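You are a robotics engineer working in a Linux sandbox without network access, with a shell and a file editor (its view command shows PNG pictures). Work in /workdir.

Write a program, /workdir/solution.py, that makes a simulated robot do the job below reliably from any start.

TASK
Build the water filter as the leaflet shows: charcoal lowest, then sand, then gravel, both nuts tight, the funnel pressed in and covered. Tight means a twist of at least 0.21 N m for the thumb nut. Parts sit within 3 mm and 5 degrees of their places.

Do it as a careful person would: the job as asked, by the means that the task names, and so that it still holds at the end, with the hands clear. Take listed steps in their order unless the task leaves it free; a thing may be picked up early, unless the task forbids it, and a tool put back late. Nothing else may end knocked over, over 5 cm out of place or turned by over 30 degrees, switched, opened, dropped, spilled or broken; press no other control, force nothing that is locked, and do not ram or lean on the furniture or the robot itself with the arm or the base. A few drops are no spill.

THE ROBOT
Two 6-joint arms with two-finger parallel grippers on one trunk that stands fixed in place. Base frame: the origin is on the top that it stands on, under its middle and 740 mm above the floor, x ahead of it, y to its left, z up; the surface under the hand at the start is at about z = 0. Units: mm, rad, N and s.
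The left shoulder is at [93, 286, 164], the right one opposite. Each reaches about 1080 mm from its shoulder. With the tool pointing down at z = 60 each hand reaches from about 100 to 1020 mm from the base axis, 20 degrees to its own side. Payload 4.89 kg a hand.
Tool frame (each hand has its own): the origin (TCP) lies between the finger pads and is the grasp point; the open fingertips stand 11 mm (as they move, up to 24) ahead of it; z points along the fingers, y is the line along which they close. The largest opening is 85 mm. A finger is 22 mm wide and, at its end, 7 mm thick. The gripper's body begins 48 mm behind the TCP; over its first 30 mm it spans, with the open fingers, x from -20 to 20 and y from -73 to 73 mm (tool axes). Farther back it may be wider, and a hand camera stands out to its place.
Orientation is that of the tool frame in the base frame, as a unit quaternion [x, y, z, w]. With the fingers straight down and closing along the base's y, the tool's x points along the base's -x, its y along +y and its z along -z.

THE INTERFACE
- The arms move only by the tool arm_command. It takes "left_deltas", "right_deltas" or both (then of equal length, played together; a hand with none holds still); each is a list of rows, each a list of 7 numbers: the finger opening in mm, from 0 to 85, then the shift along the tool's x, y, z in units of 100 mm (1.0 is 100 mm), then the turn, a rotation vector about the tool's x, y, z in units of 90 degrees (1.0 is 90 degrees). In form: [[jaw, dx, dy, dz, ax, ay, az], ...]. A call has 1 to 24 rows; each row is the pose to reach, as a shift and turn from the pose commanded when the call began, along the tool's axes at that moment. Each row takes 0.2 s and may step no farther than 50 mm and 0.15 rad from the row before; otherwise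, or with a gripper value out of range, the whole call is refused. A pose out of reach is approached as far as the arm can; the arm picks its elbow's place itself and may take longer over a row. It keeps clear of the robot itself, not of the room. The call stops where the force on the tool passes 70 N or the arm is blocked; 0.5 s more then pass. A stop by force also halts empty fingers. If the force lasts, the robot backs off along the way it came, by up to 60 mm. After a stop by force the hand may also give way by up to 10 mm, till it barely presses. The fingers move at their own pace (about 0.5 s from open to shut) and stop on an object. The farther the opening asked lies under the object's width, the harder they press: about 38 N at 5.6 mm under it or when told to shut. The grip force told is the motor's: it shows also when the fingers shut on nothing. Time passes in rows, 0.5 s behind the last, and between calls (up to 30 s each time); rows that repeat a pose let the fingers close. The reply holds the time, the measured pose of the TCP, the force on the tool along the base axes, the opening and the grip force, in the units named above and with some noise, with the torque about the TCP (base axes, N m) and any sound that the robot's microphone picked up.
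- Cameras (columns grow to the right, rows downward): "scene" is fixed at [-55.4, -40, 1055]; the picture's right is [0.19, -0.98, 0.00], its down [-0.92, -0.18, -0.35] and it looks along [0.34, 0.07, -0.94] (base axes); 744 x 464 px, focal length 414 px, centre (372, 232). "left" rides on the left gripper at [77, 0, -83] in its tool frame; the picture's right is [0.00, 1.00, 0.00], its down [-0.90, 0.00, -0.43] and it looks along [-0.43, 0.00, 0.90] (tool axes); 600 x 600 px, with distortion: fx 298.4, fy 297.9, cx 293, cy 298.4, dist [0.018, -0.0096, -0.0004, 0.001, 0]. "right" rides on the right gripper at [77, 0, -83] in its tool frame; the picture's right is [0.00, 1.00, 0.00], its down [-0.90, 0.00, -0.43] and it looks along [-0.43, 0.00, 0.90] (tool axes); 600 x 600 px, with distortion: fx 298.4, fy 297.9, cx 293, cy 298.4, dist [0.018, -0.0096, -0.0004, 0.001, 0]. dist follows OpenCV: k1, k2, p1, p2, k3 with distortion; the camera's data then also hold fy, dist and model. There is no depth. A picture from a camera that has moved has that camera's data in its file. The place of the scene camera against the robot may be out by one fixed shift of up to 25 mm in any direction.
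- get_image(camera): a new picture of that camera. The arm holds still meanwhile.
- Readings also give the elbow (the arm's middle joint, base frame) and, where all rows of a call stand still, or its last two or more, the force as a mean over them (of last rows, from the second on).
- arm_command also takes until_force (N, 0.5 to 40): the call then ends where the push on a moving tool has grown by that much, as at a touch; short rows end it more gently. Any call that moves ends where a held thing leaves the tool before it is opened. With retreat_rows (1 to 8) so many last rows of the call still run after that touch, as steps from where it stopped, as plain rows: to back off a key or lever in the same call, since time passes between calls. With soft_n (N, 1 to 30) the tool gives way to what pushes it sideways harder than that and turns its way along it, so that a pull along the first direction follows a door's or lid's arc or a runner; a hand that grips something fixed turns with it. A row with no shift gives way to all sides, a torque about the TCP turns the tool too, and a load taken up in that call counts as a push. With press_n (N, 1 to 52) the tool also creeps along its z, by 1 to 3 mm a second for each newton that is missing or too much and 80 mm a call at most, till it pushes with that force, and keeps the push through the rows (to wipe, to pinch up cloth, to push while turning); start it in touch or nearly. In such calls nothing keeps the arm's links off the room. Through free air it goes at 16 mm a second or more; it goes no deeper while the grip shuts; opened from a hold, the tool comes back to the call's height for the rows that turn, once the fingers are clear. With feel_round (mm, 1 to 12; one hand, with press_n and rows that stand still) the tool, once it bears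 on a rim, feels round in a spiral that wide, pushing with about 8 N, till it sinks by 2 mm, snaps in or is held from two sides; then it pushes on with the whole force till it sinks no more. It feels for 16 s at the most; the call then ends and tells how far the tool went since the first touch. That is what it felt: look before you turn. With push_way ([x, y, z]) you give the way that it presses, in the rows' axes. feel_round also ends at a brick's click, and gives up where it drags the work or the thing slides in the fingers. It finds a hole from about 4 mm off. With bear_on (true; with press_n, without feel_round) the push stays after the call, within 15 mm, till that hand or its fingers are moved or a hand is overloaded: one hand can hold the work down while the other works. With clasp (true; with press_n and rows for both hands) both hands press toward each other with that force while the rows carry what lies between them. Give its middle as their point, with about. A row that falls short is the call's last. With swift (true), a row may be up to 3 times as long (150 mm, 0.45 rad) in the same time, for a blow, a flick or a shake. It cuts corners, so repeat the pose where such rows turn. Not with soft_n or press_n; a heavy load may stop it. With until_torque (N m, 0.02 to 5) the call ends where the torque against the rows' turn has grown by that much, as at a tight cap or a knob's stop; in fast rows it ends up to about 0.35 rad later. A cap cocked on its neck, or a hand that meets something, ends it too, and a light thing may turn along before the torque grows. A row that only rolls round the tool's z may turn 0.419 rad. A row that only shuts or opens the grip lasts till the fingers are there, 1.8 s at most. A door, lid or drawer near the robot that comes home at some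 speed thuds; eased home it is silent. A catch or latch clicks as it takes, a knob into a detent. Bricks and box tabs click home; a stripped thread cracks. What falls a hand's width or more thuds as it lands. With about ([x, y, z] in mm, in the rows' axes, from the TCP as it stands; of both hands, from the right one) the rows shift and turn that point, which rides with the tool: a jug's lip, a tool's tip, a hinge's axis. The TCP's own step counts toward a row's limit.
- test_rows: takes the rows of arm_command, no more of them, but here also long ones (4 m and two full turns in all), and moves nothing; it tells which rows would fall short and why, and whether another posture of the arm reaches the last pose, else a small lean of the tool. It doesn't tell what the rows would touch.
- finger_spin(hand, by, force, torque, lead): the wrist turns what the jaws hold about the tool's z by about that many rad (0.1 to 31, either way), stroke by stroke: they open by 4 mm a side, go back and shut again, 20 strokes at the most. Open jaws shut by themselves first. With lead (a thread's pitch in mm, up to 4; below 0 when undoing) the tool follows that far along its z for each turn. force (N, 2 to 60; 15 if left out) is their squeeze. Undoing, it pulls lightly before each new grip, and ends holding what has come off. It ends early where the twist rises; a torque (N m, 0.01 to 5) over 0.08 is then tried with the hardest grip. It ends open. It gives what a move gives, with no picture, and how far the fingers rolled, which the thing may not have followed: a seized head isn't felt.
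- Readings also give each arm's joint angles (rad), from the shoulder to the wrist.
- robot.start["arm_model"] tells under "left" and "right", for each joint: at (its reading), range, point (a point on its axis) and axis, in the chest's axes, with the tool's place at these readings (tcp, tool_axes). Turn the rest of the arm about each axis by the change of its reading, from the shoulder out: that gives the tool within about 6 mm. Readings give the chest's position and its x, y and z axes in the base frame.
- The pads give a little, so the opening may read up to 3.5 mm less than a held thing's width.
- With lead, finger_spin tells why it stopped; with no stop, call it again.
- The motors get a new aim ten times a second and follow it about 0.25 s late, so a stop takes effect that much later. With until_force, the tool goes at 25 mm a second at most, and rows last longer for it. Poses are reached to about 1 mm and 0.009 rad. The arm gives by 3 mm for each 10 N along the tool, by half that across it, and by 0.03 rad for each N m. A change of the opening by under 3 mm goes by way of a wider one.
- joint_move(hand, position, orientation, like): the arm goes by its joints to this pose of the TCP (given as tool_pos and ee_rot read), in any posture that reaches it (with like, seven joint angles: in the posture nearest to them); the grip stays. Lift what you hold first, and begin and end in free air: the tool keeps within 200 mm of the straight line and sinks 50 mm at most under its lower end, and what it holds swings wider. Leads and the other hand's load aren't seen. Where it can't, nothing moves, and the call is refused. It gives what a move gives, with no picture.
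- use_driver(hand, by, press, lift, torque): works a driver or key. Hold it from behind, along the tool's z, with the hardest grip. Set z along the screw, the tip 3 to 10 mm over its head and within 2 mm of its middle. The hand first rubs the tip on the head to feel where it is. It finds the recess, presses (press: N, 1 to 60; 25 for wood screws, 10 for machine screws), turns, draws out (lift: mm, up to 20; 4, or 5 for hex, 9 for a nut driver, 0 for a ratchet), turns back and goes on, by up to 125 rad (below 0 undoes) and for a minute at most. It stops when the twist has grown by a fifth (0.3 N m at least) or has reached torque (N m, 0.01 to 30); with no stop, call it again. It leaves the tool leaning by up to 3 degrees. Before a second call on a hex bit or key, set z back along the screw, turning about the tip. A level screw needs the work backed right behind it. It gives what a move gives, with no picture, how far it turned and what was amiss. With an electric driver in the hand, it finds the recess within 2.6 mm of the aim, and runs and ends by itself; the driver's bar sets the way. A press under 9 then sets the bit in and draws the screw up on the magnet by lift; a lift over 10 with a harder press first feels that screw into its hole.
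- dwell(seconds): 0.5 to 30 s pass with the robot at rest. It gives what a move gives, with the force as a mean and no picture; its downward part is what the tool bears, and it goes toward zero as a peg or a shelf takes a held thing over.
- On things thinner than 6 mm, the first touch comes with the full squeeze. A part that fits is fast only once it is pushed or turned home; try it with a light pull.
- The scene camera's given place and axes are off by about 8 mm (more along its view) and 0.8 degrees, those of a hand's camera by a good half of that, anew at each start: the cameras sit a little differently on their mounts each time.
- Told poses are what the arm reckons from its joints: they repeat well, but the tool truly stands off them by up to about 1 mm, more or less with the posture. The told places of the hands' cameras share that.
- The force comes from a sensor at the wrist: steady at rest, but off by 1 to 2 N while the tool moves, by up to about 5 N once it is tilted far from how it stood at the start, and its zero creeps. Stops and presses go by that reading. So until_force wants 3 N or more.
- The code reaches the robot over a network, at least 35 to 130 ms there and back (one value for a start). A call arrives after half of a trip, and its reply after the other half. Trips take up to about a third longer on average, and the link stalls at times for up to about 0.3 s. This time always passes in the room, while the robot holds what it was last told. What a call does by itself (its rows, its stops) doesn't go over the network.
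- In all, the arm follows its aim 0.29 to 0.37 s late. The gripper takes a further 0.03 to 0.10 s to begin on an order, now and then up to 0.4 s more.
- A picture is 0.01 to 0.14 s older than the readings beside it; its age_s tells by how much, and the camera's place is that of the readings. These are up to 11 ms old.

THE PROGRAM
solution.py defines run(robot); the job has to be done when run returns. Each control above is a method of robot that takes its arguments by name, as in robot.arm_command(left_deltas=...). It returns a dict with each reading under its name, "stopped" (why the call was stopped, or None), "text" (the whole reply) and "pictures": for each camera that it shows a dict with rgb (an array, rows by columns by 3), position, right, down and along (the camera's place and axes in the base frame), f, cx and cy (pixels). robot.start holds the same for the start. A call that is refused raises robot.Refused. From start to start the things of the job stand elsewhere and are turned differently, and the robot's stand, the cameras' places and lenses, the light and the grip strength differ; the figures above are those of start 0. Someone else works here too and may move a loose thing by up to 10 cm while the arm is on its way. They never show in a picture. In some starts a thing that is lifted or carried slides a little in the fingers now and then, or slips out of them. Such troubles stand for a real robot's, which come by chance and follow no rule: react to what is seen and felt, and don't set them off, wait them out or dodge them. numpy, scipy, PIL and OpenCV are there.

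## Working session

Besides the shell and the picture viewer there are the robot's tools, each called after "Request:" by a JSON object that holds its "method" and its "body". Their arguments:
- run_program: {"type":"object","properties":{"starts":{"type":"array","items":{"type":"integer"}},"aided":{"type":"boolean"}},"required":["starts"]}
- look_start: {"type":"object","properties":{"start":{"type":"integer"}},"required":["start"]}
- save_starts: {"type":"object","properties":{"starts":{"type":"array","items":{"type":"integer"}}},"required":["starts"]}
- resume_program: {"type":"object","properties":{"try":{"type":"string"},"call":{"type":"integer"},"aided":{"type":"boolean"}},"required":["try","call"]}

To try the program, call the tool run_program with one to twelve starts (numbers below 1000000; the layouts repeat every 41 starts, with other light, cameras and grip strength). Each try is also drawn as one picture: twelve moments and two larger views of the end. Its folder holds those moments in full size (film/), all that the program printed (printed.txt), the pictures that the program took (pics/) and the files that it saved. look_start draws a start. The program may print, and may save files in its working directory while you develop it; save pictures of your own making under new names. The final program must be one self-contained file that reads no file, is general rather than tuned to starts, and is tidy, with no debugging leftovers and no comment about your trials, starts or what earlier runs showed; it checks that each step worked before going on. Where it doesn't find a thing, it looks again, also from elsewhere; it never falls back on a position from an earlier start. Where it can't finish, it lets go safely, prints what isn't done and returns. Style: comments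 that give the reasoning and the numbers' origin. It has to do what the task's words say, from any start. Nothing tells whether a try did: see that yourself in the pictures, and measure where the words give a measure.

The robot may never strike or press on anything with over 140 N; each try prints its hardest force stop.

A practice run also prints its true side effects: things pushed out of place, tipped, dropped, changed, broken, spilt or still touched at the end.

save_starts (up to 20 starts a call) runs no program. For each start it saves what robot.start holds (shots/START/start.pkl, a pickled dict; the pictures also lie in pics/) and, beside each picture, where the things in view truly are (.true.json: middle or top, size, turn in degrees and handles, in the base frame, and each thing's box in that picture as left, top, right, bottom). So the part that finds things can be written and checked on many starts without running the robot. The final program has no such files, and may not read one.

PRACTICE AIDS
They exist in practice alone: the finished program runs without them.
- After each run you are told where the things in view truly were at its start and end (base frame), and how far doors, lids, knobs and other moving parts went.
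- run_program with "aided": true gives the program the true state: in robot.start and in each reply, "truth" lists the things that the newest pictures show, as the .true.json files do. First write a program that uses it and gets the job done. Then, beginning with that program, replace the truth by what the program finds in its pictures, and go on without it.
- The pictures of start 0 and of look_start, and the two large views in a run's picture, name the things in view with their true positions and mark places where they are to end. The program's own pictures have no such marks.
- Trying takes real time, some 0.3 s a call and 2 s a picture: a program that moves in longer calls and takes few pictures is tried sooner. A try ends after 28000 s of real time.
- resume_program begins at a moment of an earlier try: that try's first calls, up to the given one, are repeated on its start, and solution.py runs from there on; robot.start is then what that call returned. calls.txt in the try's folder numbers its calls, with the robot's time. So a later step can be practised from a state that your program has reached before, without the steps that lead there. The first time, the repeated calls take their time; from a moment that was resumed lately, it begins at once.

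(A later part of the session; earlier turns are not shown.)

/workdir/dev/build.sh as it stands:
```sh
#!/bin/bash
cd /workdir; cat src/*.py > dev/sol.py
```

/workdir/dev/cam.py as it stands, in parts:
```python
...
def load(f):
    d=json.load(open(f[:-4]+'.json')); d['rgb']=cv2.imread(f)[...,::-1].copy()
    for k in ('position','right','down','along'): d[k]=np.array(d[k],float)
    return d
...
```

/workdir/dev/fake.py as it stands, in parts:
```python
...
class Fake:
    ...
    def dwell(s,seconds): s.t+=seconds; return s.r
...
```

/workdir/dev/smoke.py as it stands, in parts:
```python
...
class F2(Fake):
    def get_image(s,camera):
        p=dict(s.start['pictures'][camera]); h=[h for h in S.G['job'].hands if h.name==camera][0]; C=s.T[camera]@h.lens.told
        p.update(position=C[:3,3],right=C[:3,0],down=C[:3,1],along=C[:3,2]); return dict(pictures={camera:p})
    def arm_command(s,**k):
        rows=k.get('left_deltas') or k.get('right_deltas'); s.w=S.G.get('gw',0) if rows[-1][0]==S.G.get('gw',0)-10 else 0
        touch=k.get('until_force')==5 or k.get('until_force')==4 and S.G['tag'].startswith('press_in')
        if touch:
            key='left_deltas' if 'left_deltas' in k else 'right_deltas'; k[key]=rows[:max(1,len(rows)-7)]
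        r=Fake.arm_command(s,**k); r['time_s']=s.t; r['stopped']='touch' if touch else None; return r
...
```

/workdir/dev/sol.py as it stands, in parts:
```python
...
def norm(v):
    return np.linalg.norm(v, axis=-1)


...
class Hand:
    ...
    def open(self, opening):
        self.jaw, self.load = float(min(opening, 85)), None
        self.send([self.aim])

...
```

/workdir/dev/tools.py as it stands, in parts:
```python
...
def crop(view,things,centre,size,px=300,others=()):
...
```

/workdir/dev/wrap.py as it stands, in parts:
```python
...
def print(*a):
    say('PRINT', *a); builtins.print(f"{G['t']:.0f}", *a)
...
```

View /workdir/view/a.png

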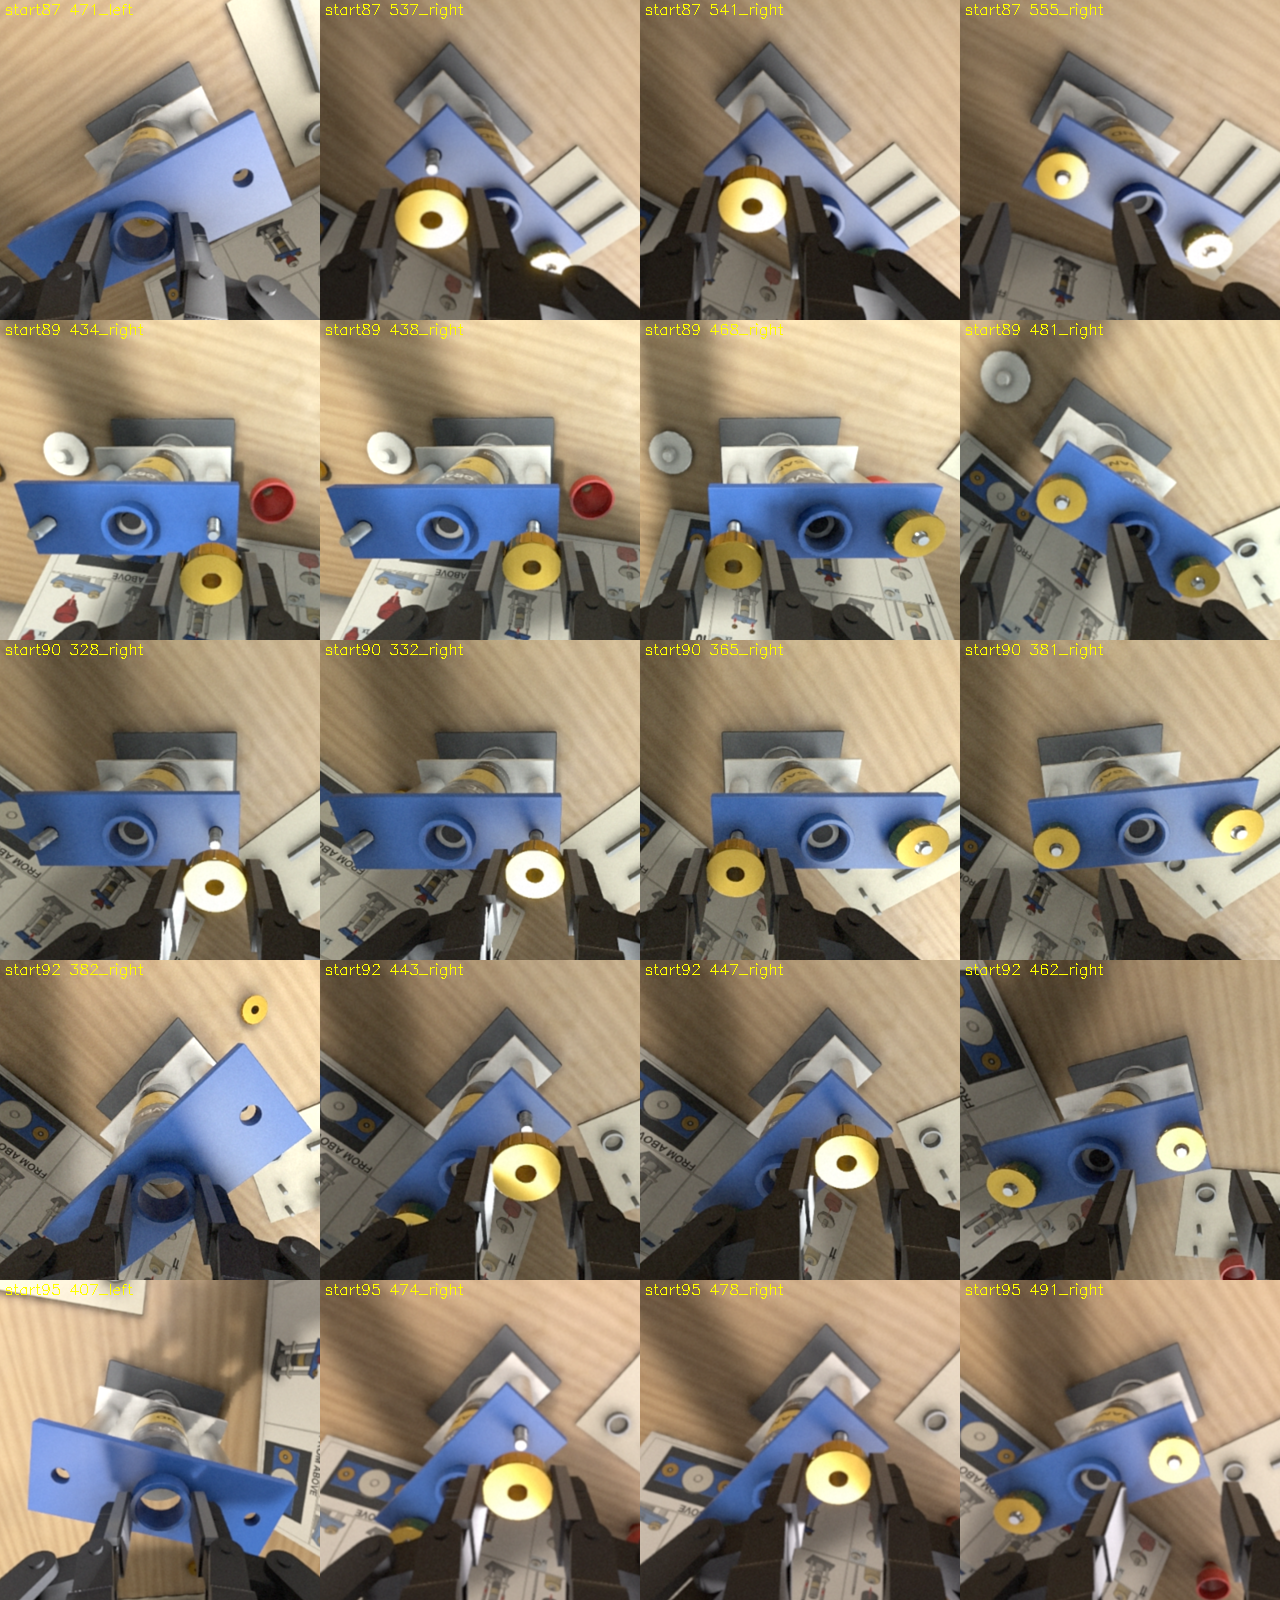

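```bash
cd /workdir; cat src/45_hand.py src/40_robot.py; ls runs/031_start83/pics | grep png | tr '\n' ' '; echo; head -5 runs/031_start83/calls.txt
```

```text
# ---------------------------------------------------------------------------------------------
# One hand: its moves, its grip and its camera.
# ---------------------------------------------------------------------------------------------

BACK_OFF = 45.0


class Setback(Exception):
    """A step went amiss in a way that a fresh look and another try may mend."""


class Lost(Exception):
    """A part is nowhere in sight, from any place."""


def line(start, end, step=45.0):
    """Poses along the straight way, a row apart: a row may be 50 mm and 0.15 rad long."""
    move = inverse(start) @ end
    move = np.append(move[:3, 3], rotvec(move))
    count = max(1, math.ceil(norm(move[:3]) / step), math.ceil(norm(move[3:]) / 0.14))
    return list(start @ twists(np.linspace(0 * move, move, count + 1)[1:]))


class Hand:
    """'aim' is the commanded pose, from which rows count; 'load' is what the jaws hold, as a
    thing in the tool's frame; 'bumps' are the poses at which the arm ran into something."""

    def __init__(self, robot, name, side):
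        self.robot, self.name, self.side = robot, name, side
        self.reply = robot.start
        model = robot.start['arm_model'][name]
        self.linkage = Linkage(model, robot.start['chest position'], side)
        axes = Rotation.from_matrix(np.transpose(model['tool_axes']))
        self.aim = pose(self.read('tool_pos'), axes.as_matrix())
        self.lens = Lens(robot.start['pictures'][name], self.aim)
        self.jaw, self.load, self.held_width, self.tare, self.bumps = 85.0, None, 0.0, 0.0, []

    def read(self, what):
        return np.float64(self.reply[f'{self.name}_{what}'])

    def weight(self):
        """What hangs on the hand, against the reading at rest just before it gripped."""
        return self.tare - self.read('wrist_force')[2]

    @property
    def opening(self):
        return round(self.held_width if self.load else self.jaw)

    def resync(self):
        """Takes the aim from the readings. The arm sags by a few mrad, which would add up if it
        were taken over each time, so the aim keeps its orientation unless that is plainly off."""
        measured = pose(self.read('tool_pos'), Rotation.from_quat(self.read('ee_rot')).as_matrix())
        if norm(rotvec(inverse(self.aim) @ measured)) < 0.015:
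            measured[:3, :3] = self.aim[:3, :3]
        self.aim = measured

    def check_load(self):
        if self.load and ('left the tool' in self.reply['text'] or self.read('width') < self.held_width - 5):
            self.open(self.held_width + 8)
            raise Setback('it left the fingers')

    def rows(self, poses):
        rows, last = [], np.zeros(3)
        for step in inverse(self.aim) @ np.array(poses):
            # Past half a turn the rotation vector goes on growing rather than flip to the short way.
            short = rotvec(step)
            last = min(short, short - 2 * math.pi * unit(short), key=lambda v: norm(v - last))
            rows.append([self.jaw, *(step[:3, 3] / 100).tolist(), *(last / (math.pi / 2)).tolist()])
        return {f'{self.name}_deltas': rows}

    def reaches(self, poses):
        """Whether the robot itself finds a way through these poses in reach."""
        samples = poses[::-math.ceil(len(poses) / 24)][::-1]
        return 'fall short' not in self.robot.test_rows(**self.rows(samples))['text']

    def send(self, poses, **options):
        """One call. Returns whether it was stopped, which only a call that feels its way may be."""
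        self.reply = self.robot.arm_command(**self.rows(poses), **options)
        self.aim = poses[-1]
        stopped = self.reply['stopped']
        trouble = [words for words in ('out of reach', 'leant on something') if words in self.reply['text']]
        if stopped or trouble:
            self.resync()
        if 'leant on something' in trouble or 'passed its limit' in self.reply['text']:
            self.bumps.append(self.aim)
        self.check_load()
        if trouble or stopped and (not options or 'blocked' in stopped):
            raise Setback(stopped or trouble[0])
        return bool(stopped)

    def play(self, poses, **options):
        """Runs through poses that lie a row apart. Returns whether a touch ended it."""
        while poses:
            # A row's turn counts from the call's start, so a call keeps short of half a turn.
            turns = [norm(rotvec(inverse(self.aim) @ p)) for p in poses[:24]]
            count = next((k for k, angle in enumerate(turns) if angle > 2.4), len(turns))
            if self.send(poses[:count], **options):
                return True
            poses = poses[count:]
        return False

    def move(self, *goals, step=45.0, **options):
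        corners = (self.aim, *goals)
        return self.play([p for a, b in zip(corners, goals) for p in line(a, b, step)], **options)

    def probe(self, *goals, step=5.0, force=4):
        """Moves till the last goal or a touch, and tells which. The arm stops 0.25 s late and gives
        3 mm for 10 N, so rows of 5 mm meet a thing with some 20 N more, and rows of 1.5 mm with 6."""
        return self.move(*goals, step=step, until_force=force)

    def over(self, height):
        return shift(0, 0, height) @ self.aim

    def press(self, force, **options):
        """Pushes down, then eases off by as much as the arm gave (0.35 mm a newton). Returns
        whether the push ended by itself."""
        down = -self.aim[2, :3]
        ended = self.send([self.aim] * 8, press_n=force, push_way=down.tolist(), **options)
        self.move(self.over(0.35 * max(self.read('wrist_force')[2] - 1, 0)))
        self.settle()
        return ended

    def screw(self, torque, pitch):
        """Turns what is between the jaws for up to a minute. Returns whether it came tight."""
        self.load = None
        self.reply = self.robot.finger_spin(hand=self.name, by=31, force=15, torque=torque, lead=pitch)
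        self.jaw = float(self.read('width'))
        self.resync()
        return 'rose to the torque' in self.reply['text']

    def shut(self, width):
        """Grips a thing of this width with the full force, which takes 5.6 mm under the width and
        up to 3.5 for the pads. Returns whether such a thing is there."""
        self.jaw = width - 10.0
        self.send([self.aim])
        self.held_width = float(self.read('width'))
        return -4 < self.held_width - width < 3

    def open(self, opening):
        self.jaw, self.load = float(min(opening, 85)), None
        self.send([self.aim])

    def let_go(self, opening):
        """Opens, and draws the fingers back by a little more than the pads' length."""
        self.open(opening)
        self.move(self.aim @ shift(0, 0, -BACK_OFF), step=12)

    def settle(self):
        self.reply = self.robot.dwell(seconds=0.6)
        self.resync()
        self.check_load()

    def look(self):
        self.settle()
        picture = self.robot.get_image(camera=self.name)['pictures'][self.name]
        return View(self.lens, picture, self.read('width'))


# ---------------------------------------------------------------------------------------------
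# The arms' geometry. Link lengths are those of robot.start["arm_model"]; the links' girths were
# taken from pictures. Joint angles are the six that move, in the order of the readings.
# ---------------------------------------------------------------------------------------------

UPPER_ARM, FOREARM, WRIST_LINK, HAND_LENGTH, SIDE_STEP = 425.0, 392.0, 100.0, 242.0, 134.0
PADDING = 25.0      # the forearm and wrist bear on things this far outside the girths that they show
MAST = np.array([[0, 0, 0, 0, 0, 50, 48.0], [-15, 0, 100, -166, 0, 800, 28.0]])


def capsule_distance(points, capsules):
    """From each point to the nearest of the capsules, given as rows of (end, end, radius)."""
    start, run = capsules[:, :3], capsules[:, 3:6] - capsules[:, :3]
    offset = points[:, None] - start
    along = np.clip((offset * run).sum(-1) / (run * run).sum(-1), 0, 1)
    return (norm(offset - along[..., None] * run) - capsules[:, 6]).min(1)


def beads(capsules):
    """Points along the capsules, 25 mm apart at most, and the radius at each."""
    counts = (norm(capsules[:, 3:6] - capsules[:, :3]) // 25 + 2).astype(int)
    points = [np.linspace(c[:3], c[3:6], n) for c, n in zip(capsules, counts)]
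    return np.concatenate(points), np.repeat(capsules[:, 6], counts)


class Linkage:
    """One arm. side is 1 for the left and -1 for the right: they mirror each other."""

    def __init__(self, model, chest, side):
        self.side = side
        self.base = np.add(chest, model['point'][0])
        self.limits = np.delete(model['range'], 2, 0)

    def _plane(self, swivel):
        """The level direction in which the arm reaches, and the one to which its hand is set off."""
        cos, sin = math.cos(swivel), math.sin(swivel)
        return np.array([cos, -self.side * sin, 0]), np.array([-sin, -self.side * cos, 0])

    def joints(self, tool):
        """The joint angles for a tool pose, or None where the arm can't take it with room to spare."""
        fingers = tool[:3, 2]
        wrist = tool[:3, 3] - HAND_LENGTH * fingers - self.base
        away = math.hypot(*wrist[:2])
        if away < SIDE_STEP + 20:
            return None
        swivel = -self.side * math.atan2(wrist[1], wrist[0]) - math.asin(SIDE_STEP / away)
        ahead, inward = self._plane(swivel)
        link = unit(np.cross(inward, fingers)) * self.side
        out, up = (wrist - WRIST_LINK * link) @ np.array([ahead, UP]).T
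        bend = (out ** 2 + up ** 2 - UPPER_ARM ** 2 - FOREARM ** 2) / (2 * UPPER_ARM * FOREARM)
        if not -0.96 < bend < 0.92:
            return None
        elbow = math.acos(bend)
        shoulder = math.atan2(out, up) - math.atan2(FOREARM * math.sin(elbow), UPPER_ARM + FOREARM * bend)
        nod = shoulder + elbow + math.pi / 2 - math.atan2(link @ ahead, link[2])
        wag = math.acos(np.clip(fingers @ inward, -1, 1))
        roll = self.side * math.atan2(np.cross(link, tool[:3, 0]) @ fingers, -link @ tool[:3, 0])
        angles = np.array([swivel, shoulder, elbow, nod, wag, roll])
        room = np.minimum(angles - self.limits[:, 0], self.limits[:, 1] - angles)
        # With the fingers along the shoulder's axis two joints line up, and the wrist would whirl.
        return angles if room.min() > 0.08 and math.sin(wag) > 0.35 else None

    def _chain(self, angles):
        swivel, shoulder, elbow, nod, wag, _ = angles
        ahead, inward = self._plane(swivel)
        upper, fore, link = (ahead * math.sin(a) + UP * math.cos(a) for a in
                             (shoulder, shoulder + elbow, shoulder + elbow + math.pi / 2 - nod))
        fingers = np.cross(link, inward) * self.side * math.sin(wag) + inward * math.cos(wag)
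        return inward, upper, fore, link, fingers

    def tool(self, angles):
        inward, upper, fore, link, fingers = self._chain(angles)
        place = (self.base + UPPER_ARM * upper + FOREARM * fore + SIDE_STEP * inward
                 + WRIST_LINK * link + HAND_LENGTH * fingers)
        axes = np.stack([-link, np.cross(fingers, -link), fingers], 1)
        return pose(place, axes) @ turn(0, 0, -self.side * angles[5])

    def capsules(self, angles):
        """Rows 0 to 3 are the base and upper arm, 4 and 5 the forearm, 6 and 7 the wrist."""
        inward, upper, fore, link, fingers = self._chain(angles)
        base, elbow = self.base, self.base + UPPER_ARM * upper
        end = elbow + FOREARM * fore
        knuckle = end + SIDE_STEP * inward
        wrist = knuckle + WRIST_LINK * link
        return np.array([np.r_[a, b, r] for a, b, r in (
            (base - 160 * UP, base + 20 * UP, 62),
            (base + 38 * inward, base + 158 * inward, 60),
            (base + 138 * inward, elbow + 138 * inward, 50),
            (elbow + 27 * inward, elbow + 147 * inward, 55),
            (elbow + 7 * inward, end + 7 * inward, 40),
            (end - 13 * inward, knuckle, 40),
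            (knuckle - 10 * link, wrist + 10 * link, 40),
            (wrist - 20 * fingers, wrist + 100 * fingers, 40))])


000_left.png 000_right.png 000_scene.png 013_left.png 018_left.png 023_left.png 027_left.png 032_left.png 037_left.png 049_right.png 054_right.png 059_right.png 063_right.png 068_right.png 073_right.png 081_right.png 092_right.png 098_right.png 1002_left.png 1009_left.png 106_right.png 112_right.png 125_right.png 129_right.png 139_right.png 145_right.png 155_right.png 161_right.png 168_right.png 174_right.png 184_right.png 188_right.png 196_right.png 201_right.png 211_right.png 216_right.png 223_right.png 233_left.png 245_left.png 250_left.png 259_left.png 266_left.png 278_left.png 282_left.png 291_left.png 303_right.png 318_right.png 322_right.png 326_right.png 330_right.png 334_right.png 339_right.png 349_left.png 354_left.png 358_left.png 362_left.png 366_left.png 370_left.png 381_right.png 396_right.png 400_right.png 404_right.png 409_right.png 413_right.png 417_right.png 426_left.png 431_left.png 435_left.png 439_left.png 443_left.png 447_left.png 458_right.png 473_right.png 477_right.png 481_right.png 485_right.png 489_right.png 493_right.png 503_left.png 507_left.png 511_left.png 515_left.png 519_left.png 523_left.png 534_right.png 549_right.png 553_right.png 557_right.png 561_right.png 565_right.png 569_right.png 579_left.png 583_left.png 587_left.png 591_left.png 595_left.png 599_left.png 610_right.png 624_right.png 628_right.png 633_right.png 637_right.png 641_right.png 645_right.png 654_left.png 658_left.png 662_left.png 666_left.png 671_left.png 675_left.png 685_right.png 700_right.png 704_right.png 708_right.png 712_right.png 716_right.png 720_right.png 730_left.png 734_left.png 738_left.png 742_left.png 746_left.png 750_left.png 761_right.png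 772_right.png 776_right.png 784_right.png 789_right.png 806_right.png 819_right.png 823_right.png 827_right.png 831_right.png 835_right.png 839_right.png 849_left.png 853_left.png 857_left.png 861_left.png 865_left.png 869_left.png 875_left.png 885_left.png 889_left.png 903_left.png 912_right.png 921_right.png 925_right.png 938_right.png 955_left.png 964_left.png 968_left.png 982_left.png 987_left.png 998_left.png 
1 2.3 s arm_command
2 5.5 s arm_command
3 5.7 s test_rows
4 11.4 s arm_command
5 13.9 s arm_command
```

View /workdir/runs/031_start83/film.png

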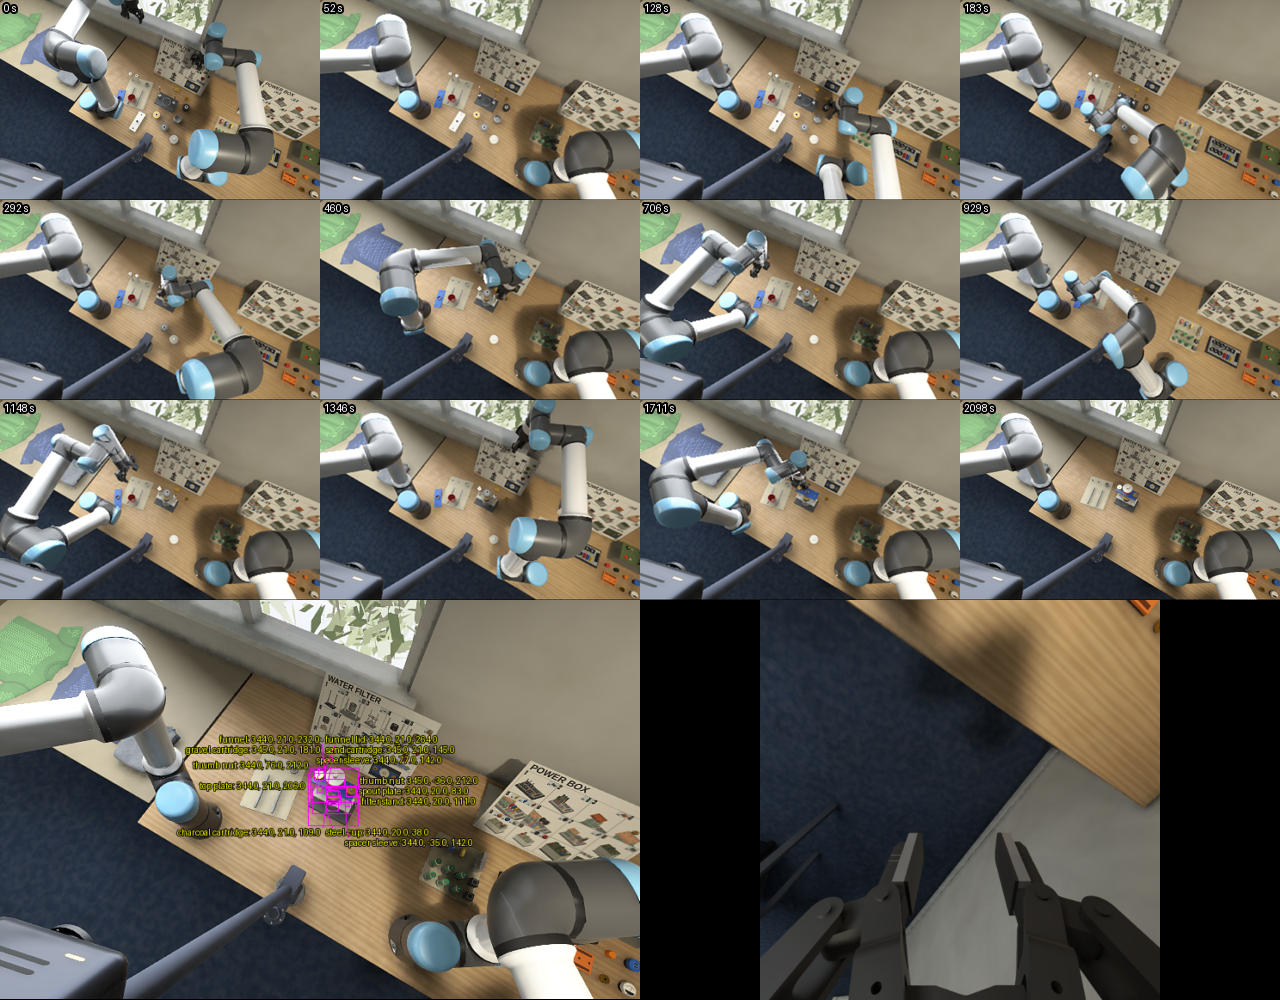

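```bash
cd /workdir; python3 - <<'EOF'
from PIL import Image
import json
d='runs/031_start83/'
ims=[Image.open(d+f'pics/{n}.png').resize((420,420)) for n in ('303_right','381_right','458_right','534_right','610_right','685_right')]
W=Image.new('RGB',(1260,840+500))
for k,im in enumerate(ims): W.paste(im,(420*(k%3),420*(k//3)))
import glob
f=sorted(glob.glob(d+'film/*'))[7]; im=Image.open(f); print(f,im.size)
w,h=im.size
W.paste(im.crop((int(w*.15),int(h*.2),int(w*.7),int(h*.7))).resize((880,500)),(0,840))
W.save('view/a.png')
for n in ('303_right','381_right','458_right','534_right','610_right','685_right','761_right'):
    j=json.load(open(d+f'pics/{n}.json')); print(n,[round(x) for x in j['position']],[round(x,2) for x in j['along']],[round(x,2) for x in j['right']])
EOF
sed -n 268,296p runs/031_start83/calls.txt | tr '\n' ';'
```

```text
runs/031_start83/film/07_929s.png (640, 400)
303_right [237, 249, 198] [-0.18, 0.53, -0.83] [-0.95, -0.3, 0.02]
381_right [236, 250, 198] [-0.18, 0.53, -0.83] [-0.96, -0.29, 0.02]
458_right [230, 249, 197] [-0.18, 0.53, -0.83] [-0.96, -0.29, 0.01]
534_right [232, 248, 194] [-0.16, 0.53, -0.83] [-0.96, -0.27, 0.02]
610_right [227, 253, 198] [-0.14, 0.51, -0.85] [-0.96, -0.27, 0.0]
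685_right [264, 269, 189] [-0.33, 0.49, -0.81] [-0.84, -0.54, 0.02]
761_right [265, 269, 189] [-0.34, 0.49, -0.8] [-0.84, -0.53, 0.03]
268 499.0 s arm_command;269 500.2 s arm_command;270 502.7 s arm_command;271 506.6 s arm_command;272 508.1 s arm_command;273 509.5 s arm_command;274 509.9 s test_rows;275 512.0 s arm_command;276 517.8 s arm_command;277 519.0 s dwell;278 519.0 s get_image;279 519.2 s test_rows;280 522.8 s arm_command;281 524.0 s dwell;282 524.0 s get_image;283 524.1 s test_rows;284 527.2 s arm_command;285 528.4 s dwell;286 528.4 s get_image;287 528.5 s test_rows;288 531.2 s arm_command;289 532.3 s dwell;290 532.4 s get_image;291 532.5 s test_rows;292 537.6 s arm_command;293 538.8 s dwell;294 538.8 s get_image;295 538.9 s test_rows;296 541.6 s arm_command;
```

View /workdir/view/a.png

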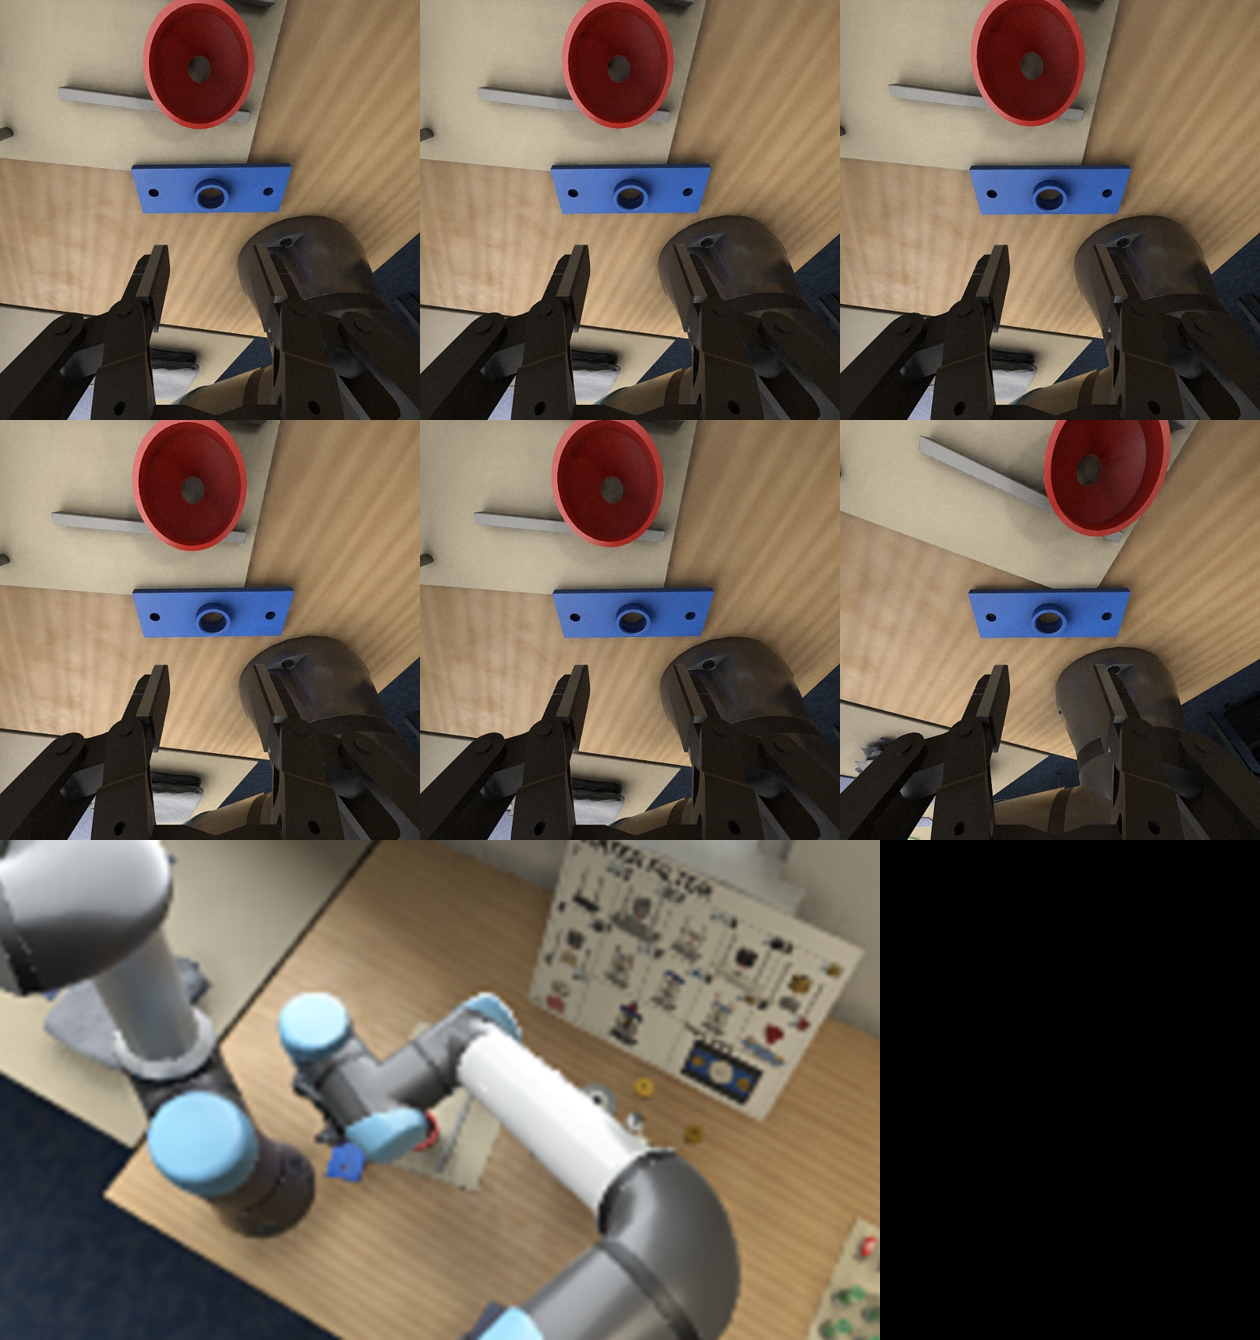

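```bash
cd /workdir; sed -n 255,276p runs/031_start83/calls.txt; cat dev/exp9.py | head -40; cat dev/mk.sh
```

```text
255 460.1 s test_rows
256 465.7 s arm_command
257 471.2 s arm_command
258 472.5 s test_rows
259 473.5 s arm_command
260 479.2 s arm_command
261 484.7 s arm_command
262 489.5 s arm_command
263 490.7 s dwell
264 490.7 s get_image
265 491.9 s arm_command
266 495.4 s arm_command
267 498.1 s arm_command
268 499.0 s arm_command
269 500.2 s arm_command
270 502.7 s arm_command
271 506.6 s arm_command
272 508.1 s arm_command
273 509.5 s arm_command
274 509.9 s test_rows
275 512.0 s arm_command
276 517.8 s arm_command


# ===== practice only: is the first nut still tight once the second is? =====
NUT1 = {}
hook(Job, 'tighten', None, lambda s, r, dt, p: NUT1.update(hand=s.hand, rel=inverse(s.table.stand.pose) @ s.hand.aim) if p.name == 'first nut' else None)
def recheck(job, r, dt, part):
    if part.name != 'second nut' or not r or 'hand' not in NUT1: return
    try:
        job.work_with(NUT1['hand']); h = job.hand; at = job.table.stand.pose @ NUT1['rel']
        job.travel(shift(0, 0, 50) @ at, 40)
        if h.probe(at, step=3): say('RECHECK touch'); h.move(h.over(40)); return
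        r0 = h.read('joint angles')[-1]
        h.reply = job.robot.finger_spin(hand=h.name, by=2, force=15, torque=0.24, lead=1.25); h.jaw = float(h.read('width')); h.resync()
        say('RECHECK', [l for l in h.reply['text'].split('\n') if 'roll' in l or 'twist' in l], r0, h.read('joint angles')[-1])
        h.let_go(40)
    except Setback as e: say('RECHECK failed', e)
hook(Job, 'install', None, recheck)
#!/bin/bash
# dev build: solution + wrapper (+ optional extra file)
cd /workdir; dev/build.sh; cat dev/sol.py dev/wrap.py $1 > solution.py; python3 -m pyflakes dev/sol.py 2>/dev/null; python3 -c "import ast;ast.parse(open('solution.py').read())"
```

```bash
cd /workdir; cat > solution.py <<'EOF'
import numpy as np
from scipy.spatial.transform import Rotation
def run(robot):
    def show(tag, r):
        print(tag, r['right_tool_pos'], r['right_wrist_force'], r['right_torque'], r['right_width'], r['stopped'])
    r = robot.start; show('start', r)
    R = Rotation.from_quat(r['right_ee_rot']).as_matrix(); print(np.round(R, 2))
    show('dwell', robot.dwell(seconds=0.6))
    show('shut', robot.arm_command(right_deltas=[[22, 0, 0, 0, 0, 0, 0]]))
    show('dwell', robot.dwell(seconds=0.6))
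    robot.get_image(camera='right')
    up = R[2]
    for k in range(12):
        d = 0.03 * up
        r = robot.arm_command(right_deltas=[[22, *d, 0, 0, 0]] * 3); show('up', r)
        if k in (3, 7, 11): robot.get_image(camera='right')
        if np.linalg.norm(r['right_wrist_force']) > 35: break
    robot.get_image(camera='scene')
EOF
```

```text
(no output)
```

Request:
{"method": "resume_program", "body": {"try": "031_start83", "call": 268}}

```text
start 83: the program ran to its end; ended at 518 s after 20 calls; force stops 0; side effects: wf upper is still touched; picture: runs/032_start83/film.png
truly, at the start (base frame, mm): filter stand middle [345.0, 20.0, 111.0], turned -90.0 degrees; steel cup middle [260.0, -111.0, 26.0], turned -87.0 degrees; spacer sleeve middle [379.0, 341.0, 59.0], turned -80.0 degrees; spacer sleeve middle [388.0, 291.0, 59.0], turned -80.0 degrees; spout plate middle [114.0, 133.0, 12.0], turned -1.0 degrees; top plate middle [200.0, 345.0, 13.0], turned 18.0 degrees; charcoal cartridge middle [370.0, -129.0, 22.0], turned 120.0 degrees; sand cartridge middle [218.0, 33.0, 22.0], turned 100.0 degrees; gravel cartridge middle [167.0, -56.0, 22.0], turned 68.0 degrees; funnel lid middle [129.0, -153.0, 14.0], turned 106.0 degrees; thumb nut middle [441.0, -103.0, 8.0], turned 108.0 degrees; thumb nut middle [473.0, -3.0, 8.0], turned 50.0 degrees; funnel middle [239.0, 253.0, 31.0], turned 23.0 degrees; leaflet middle [614.0, 21.0, 133.0], turned -92.0 degrees; red fuse middle [397.0, -390.0, 23.0], turned -90.0 degrees
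truly, at the end (base frame, mm): filter stand middle [345.0, 20.0, 111.0], turned -90.0 degrees; spacer sleeve middle [345.0, -35.0, 142.0], turned -173.0 degrees; top plate middle [200.0, 346.0, 46.0], turned 17.0 degrees; gravel cartridge middle [345.0, 20.0, 182.0], turned 53.0 degrees; thumb nut middle [441.0, -103.0, 8.0], turned 108.0 degrees; thumb nut middle [473.0, -3.0, 8.0], turned 50.0 degrees; funnel middle [239.0, 253.0, 31.0], turned 23.0 degrees; parts holder middle [308.0, 257.0, 14.0], turned -80.0 degrees
start [200.5, 343.4, 37.7] [0.3, -0.1, -0.5] [0.03, 0.04, 0.0] 46.4 None
[[ 0.29 -0.96 -0.06]
 [-0.94 -0.3   0.14]
 [-0.15  0.02 -0.99]]
dwell [200.4, 343.4, 37.6] [0.7, 0.6, -0.2] [-0.07, 0.09, 0.04] 46.4 None
shut [200.4, 343.5, 37.8] [0.5, 0.1, 0.1] [-0.02, 0.04, 0.01] 32.8 None
dwell [200.4, 343.6, 37.8] [0.7, 0.5, -0.2] [-0.07, 0.07, 0.01] 32.8 None
up [200.3, 343.8, 40.9] [0.4, 0.2, -1.0] [-0.03, 0.03, 0.0] 32.8 None
up [200.3, 343.6, 44.3] [0.5, 0.4, -1.1] [-0.05, 0.06, 0.0] 32.8 None
up [200.7, 343.4, 46.8] [0.5, 0.5, -1.1] [-0.05, 0.04, 0.01] 32.8 None
up [200.4, 343.7, 49.8] [0.9, 0.0, -1.0] [-0.01, 0.11, 0.01] 32.8 None
up [199.7, 344.7, 53.3] [0.5, 0.7, -1.3] [-0.07, 0.03, 0.0] 32.8 None
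up [200.0, 344.6, 56.0] [0.7, 0.3, -1.1] [-0.02, 0.1, -0.01] 32.8 None
up [199.9, 344.7, 59.1] [0.5, 0.1, -0.9] [-0.03, 0.06, -0.01] 32.8 None
up [199.9, 344.4, 62.3] [0.7, -0.6, -1.1] [0.08, 0.06, -0.01] 32.8 None
up [199.9, 344.4, 63.4] [0.8, 0.5, -5.5] [-0.04, -0.25, -0.03] 32.8 None
up [199.3, 344.2, 66.4] [2.4, 0.6, -8.3] [-0.02, -0.48, 0.0] 33.1 None
up [199.1, 344.3, 68.8] [-0.9, -0.6, -9.3] [-0.03, -0.44, 0.08] 33.1 None
up [199.5, 344.8, 72.7] [0.5, 0.6, -8.2] [-0.05, -0.45, 0.0] 33.1 None
```

```bash
cd /workdir; cp dev/sol.py solution.py
```

```text
(no output)
```

```bash
cd /workdir; cat src/55_clear.py; sed -n 75,215p src/50_room.py
```

```text
# ---------------------------------------------------------------------------------------------
# Room to move. One hand works at a time while the other arm is swung back out of its way.
# ---------------------------------------------------------------------------------------------

PARKED = np.array([-2.6, -0.25, 1.45, 1.2, math.pi / 2, 0.0])
ROOM = 1.5          # the least gap that counts as clear of a thing whose shape is known
SPARE = 8           # so much of their margin may the arms use up on the way to a tight place
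RISKY = 18          # see Clearance.risk


def apart(body, thing):
    """The gap between two things; where that is wide, only what their bounding balls leave."""
    rough = norm(body.middle - thing.middle) - body.shape.reach - thing.shape.reach
    return rough if rough > 20 else body.distance(thing.skin).min()


class Clearance:
    """The room that a hand has, with this opening and load, among all things but one part."""

    def __init__(self, hand, other, table, opening, load=None, but=None):
        self.hand, self.linkage, self.opening, self.load = hand, hand.linkage, round(opening), load
        self.parked = other.linkage.capsules(PARKED)
        self.things, self.relief, self.wall = table.things(but), table.relief, table.wall

    def gap(self, tool, margin=0, things=True):
        """The least room that the arm, the hand and its load have at this pose, beyond a margin
        round the things."""
        angles = self.linkage.joints(tool)
        if angles is None:
            return -math.inf
        links = self.linkage.capsules(angles)
        bodies = [Thing(gripper(self.opening), tool)]
        bodies += [Thing(self.load.shape, tool @ self.load.pose)] if self.load else []
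        skin = np.concatenate([body.skin for body in bodies])
        (wrist, wrist_girth), (arm, arm_girth) = beads(links[5:]), beads(links[2:])
        # The robot blocks a move that brings a hand or an arm within some 40 mm of the arms' capsules.
        gaps = [min(capsule_distance(body.skin[::3], np.vstack([links[:4], self.parked])).min() - least
                    for body, least in zip(bodies, (42, 20))),
                (capsule_distance(wrist, links[:3]) - wrist_girth).min() - 42,
                (capsule_distance(arm, self.parked) - arm_girth).min() - 42,
                capsule_distance(skin[::3], MAST).min() - 5,
                (capsule_distance(arm, MAST) - arm_girth).min() - PADDING,
                self.wall - max(skin[:, 0].max(), (arm[:, 0] + arm_girth).max() + PADDING),
                (arm[:, 2] - arm_girth).min() - PADDING,
                # The table's height is known far better than any thing's place.
                4 * bodies[0].skin[:, 2].min()]
        for thing in self.things if things else ():
            for body in bodies:
                near = thing.skin[norm(thing.skin - body.middle) < body.shape.reach + 20]
                if len(near):
                    gaps.append(body.distance(near).min() - margin)
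            if capsule_distance(thing.middle[None], links[4:7])[0] < thing.shape.reach + 2 * PADDING:
                gaps.append(capsule_distance(thing.skin[::4], links[4:7]).min() - PADDING - margin)
        return min(gaps)

    def least_gap(self, tools):
        """The room at the first of these poses and at the others, by which the hand comes and goes."""
        least = math.inf
        for k, tool in enumerate(tools):
            least = min(least, self.gap(tool, SPARE) + SPARE if k else self.gap(tool))
            if least < ROOM:
                break
        return least

    def points(self, tool, load=None):
        """Points on the hand and on a load, and points round the forearm and wrist."""
        middles, girth = beads(self.linkage.capsules(self.linkage.joints(tool))[4:7])
        rims = [middles + (girth[:, None] + PADDING) * way for way in (*np.eye(3)[:2], *-np.eye(3))]
        skins = [gripper(self.opening).skin] + ([load.skin] if load else [])
        return apply(tool, np.vstack(skins)), np.vstack(rims)

    def headroom(self, tool):
        return -self.relief.depth(np.vstack(self.points(tool, self.load))).max()

    def risk(self, tool):
        """How likely unknown things are in the way: about 1 with the fingertips among low clutter,
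        and RISKY with the wrist at a leaflet. Those stand beyond x = 400, and the wrist feels no touch."""
        hand, arm = self.points(tool)
        overall = np.maximum(self.relief.depth(np.vstack([hand, arm])), 0).mean()
        wrist = self.relief.depth(arm[arm[:, 0] > 400]).max(initial=0)
        return 4 * overall + 0.4 * wrist + RISKY * any(alike(tool, bump, 0.3, 60) for bump in self.hand.bumps)

    def slips_past(self, start, end):
        """Whether the hand, shifted along this line, keeps 5 mm from each thing, or about as much as it
        has at the start. It could hook a plate, which is thin and juts out, so no step exceeds the gap."""
        run = end[:3, 3] - start[:3, 3]
        for thing in self.things:
            gone, least = 0, None
            while gone < norm(run):
                gap = apart(Thing(gripper(self.opening), pose(gone * unit(run)) @ start), thing)
                least = min(gap - 1, 5) if least is None else least
                if gap < least:
                    return False
                gone += max(gap - least, 5)
        return True

    def passable(self, start, end):
        """Whether the hand can leave a tight place along this line. Straight up a load meets no thing."""
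        way, aslant = line(start, end), norm(end[:2, 3] - start[:2, 3]) > 1
        return (all(self.gap(tool, SPARE, aslant) > -SPARE for tool in way[::-1]) and self.slips_past(start, end)
                and not (aslant and max(map(self.risk, way)) > self.risk(way[0]) + 1))

    def outward(self, tool, distance):
        return pose(distance * unit((tool[:3, 3] - self.linkage.base) * FLAT)) @ tool

    def climb(self, tool, level):
        """Where the tool rises to be at a level: straight above, or else farther in or out if the
        arm can't reach so high or would meet itself. None if there is no such place."""
        lifted = shift(0, 0, max(level - tool[2, 3], 0)) @ tool
        tops = (self.outward(lifted, push) for push in sorted(range(-240, 241, 30), key=abs))
        return next((top for top in tops if self.passable(tool, top)), None)

    def way_out(self, tool):
        """From where the hand can rise over all things: right there or, if it is under its own
        shoulder, farther out or back along its fingers. None if it can't get away."""
        feet = (self.outward(tool @ shift(0, 0, -back), push) for back in (0, 90, 180) for push in (0, 50, 100))
        return next((foot for foot in feet
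                     if self.passable(tool, foot) and self.climb(foot, TALL + 40) is not None), None)

    def routes(self, start, goal):
        """The ways up, across by the joints and down again that clear all things, the lowest first.
        The first two and the last two corners of each lead out and in."""
        feet = [self.way_out(end) for end in (start, goal)]
        if any(foot is None for foot in feet):
            return
        bumps = [bump for bump in self.hand.bumps if not any(alike(bump, end, 0.5, 150) for end in (start, goal))]
        for level in np.arange(min(foot[2, 3] for foot in feet), 640, 30):
            ends = [self.climb(foot, level) for foot in feet]
            if any(end is None for end in ends):
                continue
            first, last = map(self.linkage.joints, ends)
            rough = np.array([self.linkage.tool(q)[:3, 3] for q in np.linspace(first, last, 9)])
            twisted = np.abs(last - first)[[0, 3, 4, 5]].max() + norm(rotvec(inverse(ends[0]) @ ends[1]))
            rows = math.ceil(max(8 * norm(np.diff(rough, axis=0)).max() / 44, twisted / 0.26, 1))
            sweep = [self.linkage.tool(q) for q in np.linspace(first, last, 2 * rows + 1)]
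            if all(self.gap(tool, margin=15) > 0 and self.headroom(tool) > 15
                   and not any(alike(tool, bump, 0.5, 120) for bump in bumps) for tool in sweep):
                # The arm lags and would cut the upper corners, so they are held for two rows.
                yield [feet[0], ends[0], ends[0], *sweep[2::2], ends[1], feet[1], goal]

    def way_to(self, goal):
        """The first way that the robot can follow, direct or by way of the open middle, or None."""
        start, middle = self.hand.aim, downward(350, self.hand.side * 200, 420)
        detours = (a + b for a, b in zip(self.routes(start, middle), self.routes(middle, goal)))
        return next(filter(self.hand.reaches, itertools.chain(self.routes(start, goal), detours)), None)


    members = [(STAND, 0, 0), *((part.shape, *part.seat) for part in PARTS[:count])]
    solids = STAND.solids + [Shifted(solid, (x, 0, z)) for shape, x, z in members[1:] for solid in shape.solids]
    edges = np.concatenate([shape.edges + np.outer((1, 0, 0, 0), (x, 0, z)) for shape, x, z in members])
    hidden = np.mean([Shape(solids).hides(edges[:, 0], eye) for eye in circle(9, 18)[::2, 0] * 25], 0)
    flanks = [shape.flanks + (x, 0, 0, z, 0, 0) for shape, x, z in members]
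    return Shape(solids, [edges[hidden < 0.6]], flanks, period=math.pi)


TABLE_TOP = (-20, -560), (660, 640)     # the part of it between the robot and the wall
ALL_ROUND = (-130, -800), (700, 680)    # with the rest, to which a part may roll
TALL = 290.0                            # over the leaflet, the tallest thing on the table
# A part's fit scores 0.5 to 0.85, that to clutter mostly under 0.35. To the parts holder's straight
# rails a plate or a lying sleeve may fit with nearly 0.5, or PLAIN with the bonus for a fallen part.
BELIEVED, SURE, PLAIN = 0.36, 0.47, 0.57


def levels_for(shape):
    """The heights at which to look for it: the parts holder is 5 mm thick, its rails for the plates higher."""
    return (0, 12) if shape.period else (2,)


class Relief:
    """How high unknown things may stand over each place: up to the lowest point through which some
    picture shows the table's wood. What no picture clears counts as tall."""
    LOW, HIGH, CELL = (-120, -720), (800, 760), 10

    def __init__(self, views=(), known=()):
        self.places = grid(self.LOW, self.HIGH, self.CELL)
        self.size = np.subtract(self.HIGH, self.LOW) // self.CELL + 1
        heights = np.full(len(self.places), TALL)
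        for view in views:
            wood = cv2.erode((view.hues[WOOD] & view.clear).astype(np.uint8), np.ones((3, 3), np.uint8))
            for z in np.arange(0, TALL, 15):
                heights[(heights > z) & (wood[view.cells(view.pixels(self.places + z * UP))] > 0)] = z
        self.bare = heights.reshape(self.size) == 0
        modelled = np.zeros(self.size, bool)
        for thing in known:
            modelled[self.cells(thing.skin)] = True
        heights = heights.reshape(self.size) * ~ndimage.binary_dilation(modelled, iterations=2)
        # The leaflet leans back at 70 degrees, and the foot of so steep a face is hard to see.
        slope = self.CELL * math.tan(70 * DEG) * np.arange(self.size[0])[:, None]
        self.heights = ndimage.maximum_filter(np.minimum.accumulate(heights - slope) + slope, 3)

    def cells(self, points):
        index = np.round((points[:, :2] - self.LOW) / self.CELL).astype(int)
        return tuple(np.clip(index, 0, self.size - 1).T)

    def depth(self, points):
        """How deep under it each point lies."""
        return self.heights[self.cells(points)] - points[:, 2]

    def far_edge(self):
        """The x at which the table ends: no 150 mm of it lie bare from there on."""
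        rows = self.LOW[0] + self.CELL * np.arange(self.size[0])
        return rows[(rows > 600) & (self.CELL * self.bare.sum(1) < 150)].min(initial=self.HIGH[0])

    def free_places(self, things):
        """Places on bare table, each with its distance from the nearest thing."""
        taken = self.heights > 0
        for thing in things:
            taken[self.cells(thing.skin)] = True
        return self.places, self.CELL * ndimage.distance_transform_edt(~taken).ravel()


class Table:
    """What the pictures have shown. 'loose' gives the thing for each part whose place is known,
    'taken_from' where the others were last seen, 'lifted_from' where a hand last got hold of them.
    'seated' lists the parts that are built in, 'letdowns' what proved other than it looked.
    'wall' is the x up to which there is room: till it is seen, just what the viewpoints need."""

    def __init__(self):
        self.stand, self.loose, self.taken_from, self.lifted_from, self.seated = None, {}, {}, {}, []
        self.relief, self.wall, self.first_views, self.letdowns = Relief(), 620, (), []

    def build_in(self, part):
        self.seated.append(part)
        self.stand = Thing(filter_shape(len(self.seated)), self.stand.pose)

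    @property
    def due(self):
        """The part that is next to be built in, or None."""
        return next((part for part in PARTS if part not in self.seated), None)

    def things(self, but=None):
        loose = [thing for part, thing in self.loose.items() if part is not but]
        return [self.stand, *loose] if self.stand else loose

    def height_in_seat(self, part):
        """How far over its seat a loose part is, or infinity if it isn't in line with the seat."""
        off = inverse(self.stand.pose @ part.seats()[0]) @ self.loose[part].pose
        askew = abs(wrap(heading(off), math.pi)) if part.shape.period else 0
        return off[2, 3] if norm(off[:2, 3]) < 3.5 and max(askew, self.loose[part].tilt) < 5 * DEG else math.inf

    def find_stand(self, views, least=0.8 * BELIEVED):
        shape = filter_shape(len(self.seated))
        found = search(shape, GREY, resting(shape), grid((40, -300), (540, 300), 7), views, tries=3)
        if not found or found[0].score < least:
            raise Setback('the stand is not to be seen')
        # The stand looks the same from both ends; it keeps the end from which its seats count.
        flipped = self.stand and found[0].pose[:3, 0] @ self.stand.pose[:3, 0] < 0
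        self.stand = Thing(shape, found[0].pose @ turn(0, 0, math.pi if flipped else 0))

    def calibrate(self, views):
        """Sets the cameras' mounts right by the stand and the parts that are plain to see. The
        cartridges and the cup stand on the table; the others may rest on the parts holder."""
        for view in views:
            view.lens.mount = view.lens.told
        # As yet the pictures disagree by several mm, so the best fit has to do, however poor.
        self.find_stand(views, least=0)
        marks = [(self.stand, GREY, (5, 5, 0, 0, 0, 0.04))]
        for name, count in (('sand', 1), ('charcoal', 2), ('funnel', 1), ('top plate', 1), ('spout plate', 1),
                            ('cup', 1)):
            shape, hue = NAMED[name].shape, NAMED[name].hue
            found = search(shape, hue, resting(shape), grid(*TABLE_TOP, 7, levels_for(shape)), views,
                           [mark[0] for mark in marks], tries=2 * count + 1)
            for thing in found[:count]:
                marks.append((Thing(shape, shift(*thing.middle[:2], 0)), hue, (5, 5, 0, 0, 0, 0))
                             if shape in (CARTRIDGE, CUP) else (thing, hue, (5, 5, 5, 0.1, 0.1, 0.05)))
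        self.stand = calibrate(calibrate(marks, views), views)[0][0]

    def sight_stand(self, views, others=()):
        """Puts the stand where these views show it. Returns it as seen: afloat by the cameras' own
        errors in height and tilt, so that those drop out against a part in the same picture."""
        def fitted(guess):
            return fit(guess, views, (4, 4, 1, 0.004, 0.004, 0.03), others, (5, 3, 2, 1.5))

        shape, seen = self.stand.shape, fitted(self.stand)
        if seen.score < 0.6:
            # It is loose, and a part that feels for its way in can drag it by some 10 mm.
            nudged = fitted(locate(shape, [self.stand.pose], views, (5, 5, 0, 0, 0, 0.07), others))
            # Where a load hides most of it, a wrong place can fit as well as the right one.
            seen = nudged if nudged.score > seen.score + 0.12 else seen
        if seen.score < BELIEVED:
            self.find_stand(views)
            seen = fitted(self.stand)
        if seen.score < 0.8 * BELIEVED:
            raise Setback('the stand does not look as it should')
        self.stand = Thing(shape, shift(*seen.middle[:2], 0) @ turn(0, 0, heading(seen.pose)), seen.score)
        return seen

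    def recount(self, views):
```

```bash
cd /workdir; ls runs/032_start83/pics; python3 - <<'EOF'
from PIL import Image
import glob,pickle
fs=sorted(glob.glob('runs/032_start83/pics/*right.png'))[-4:]
W=Image.new('RGB',(1200,1200))
for k,f in enumerate(fs): W.paste(Image.open(f),(600*(k%2),600*(k//2)))
W.save('view/a.png'); print(fs)
s=pickle.load(open('shots/0/start.pkl','rb')); print(s['arm_model']['left']['point'][:2], s['chest position'])
EOF
```

```text
312_right.json
312_right.png
317_right.json
317_right.png
323_right.json
323_right.png
328_right.json
328_right.png
329_scene.json
329_scene.png
['runs/032_start83/pics/312_right.png', 'runs/032_start83/pics/317_right.png', 'runs/032_start83/pics/323_right.png', 'runs/032_start83/pics/328_right.png']
[[60.0, 420.0, 0.0], [93.0, 286.0, 0.0]] [0.1, -0.0, 164.0]
```

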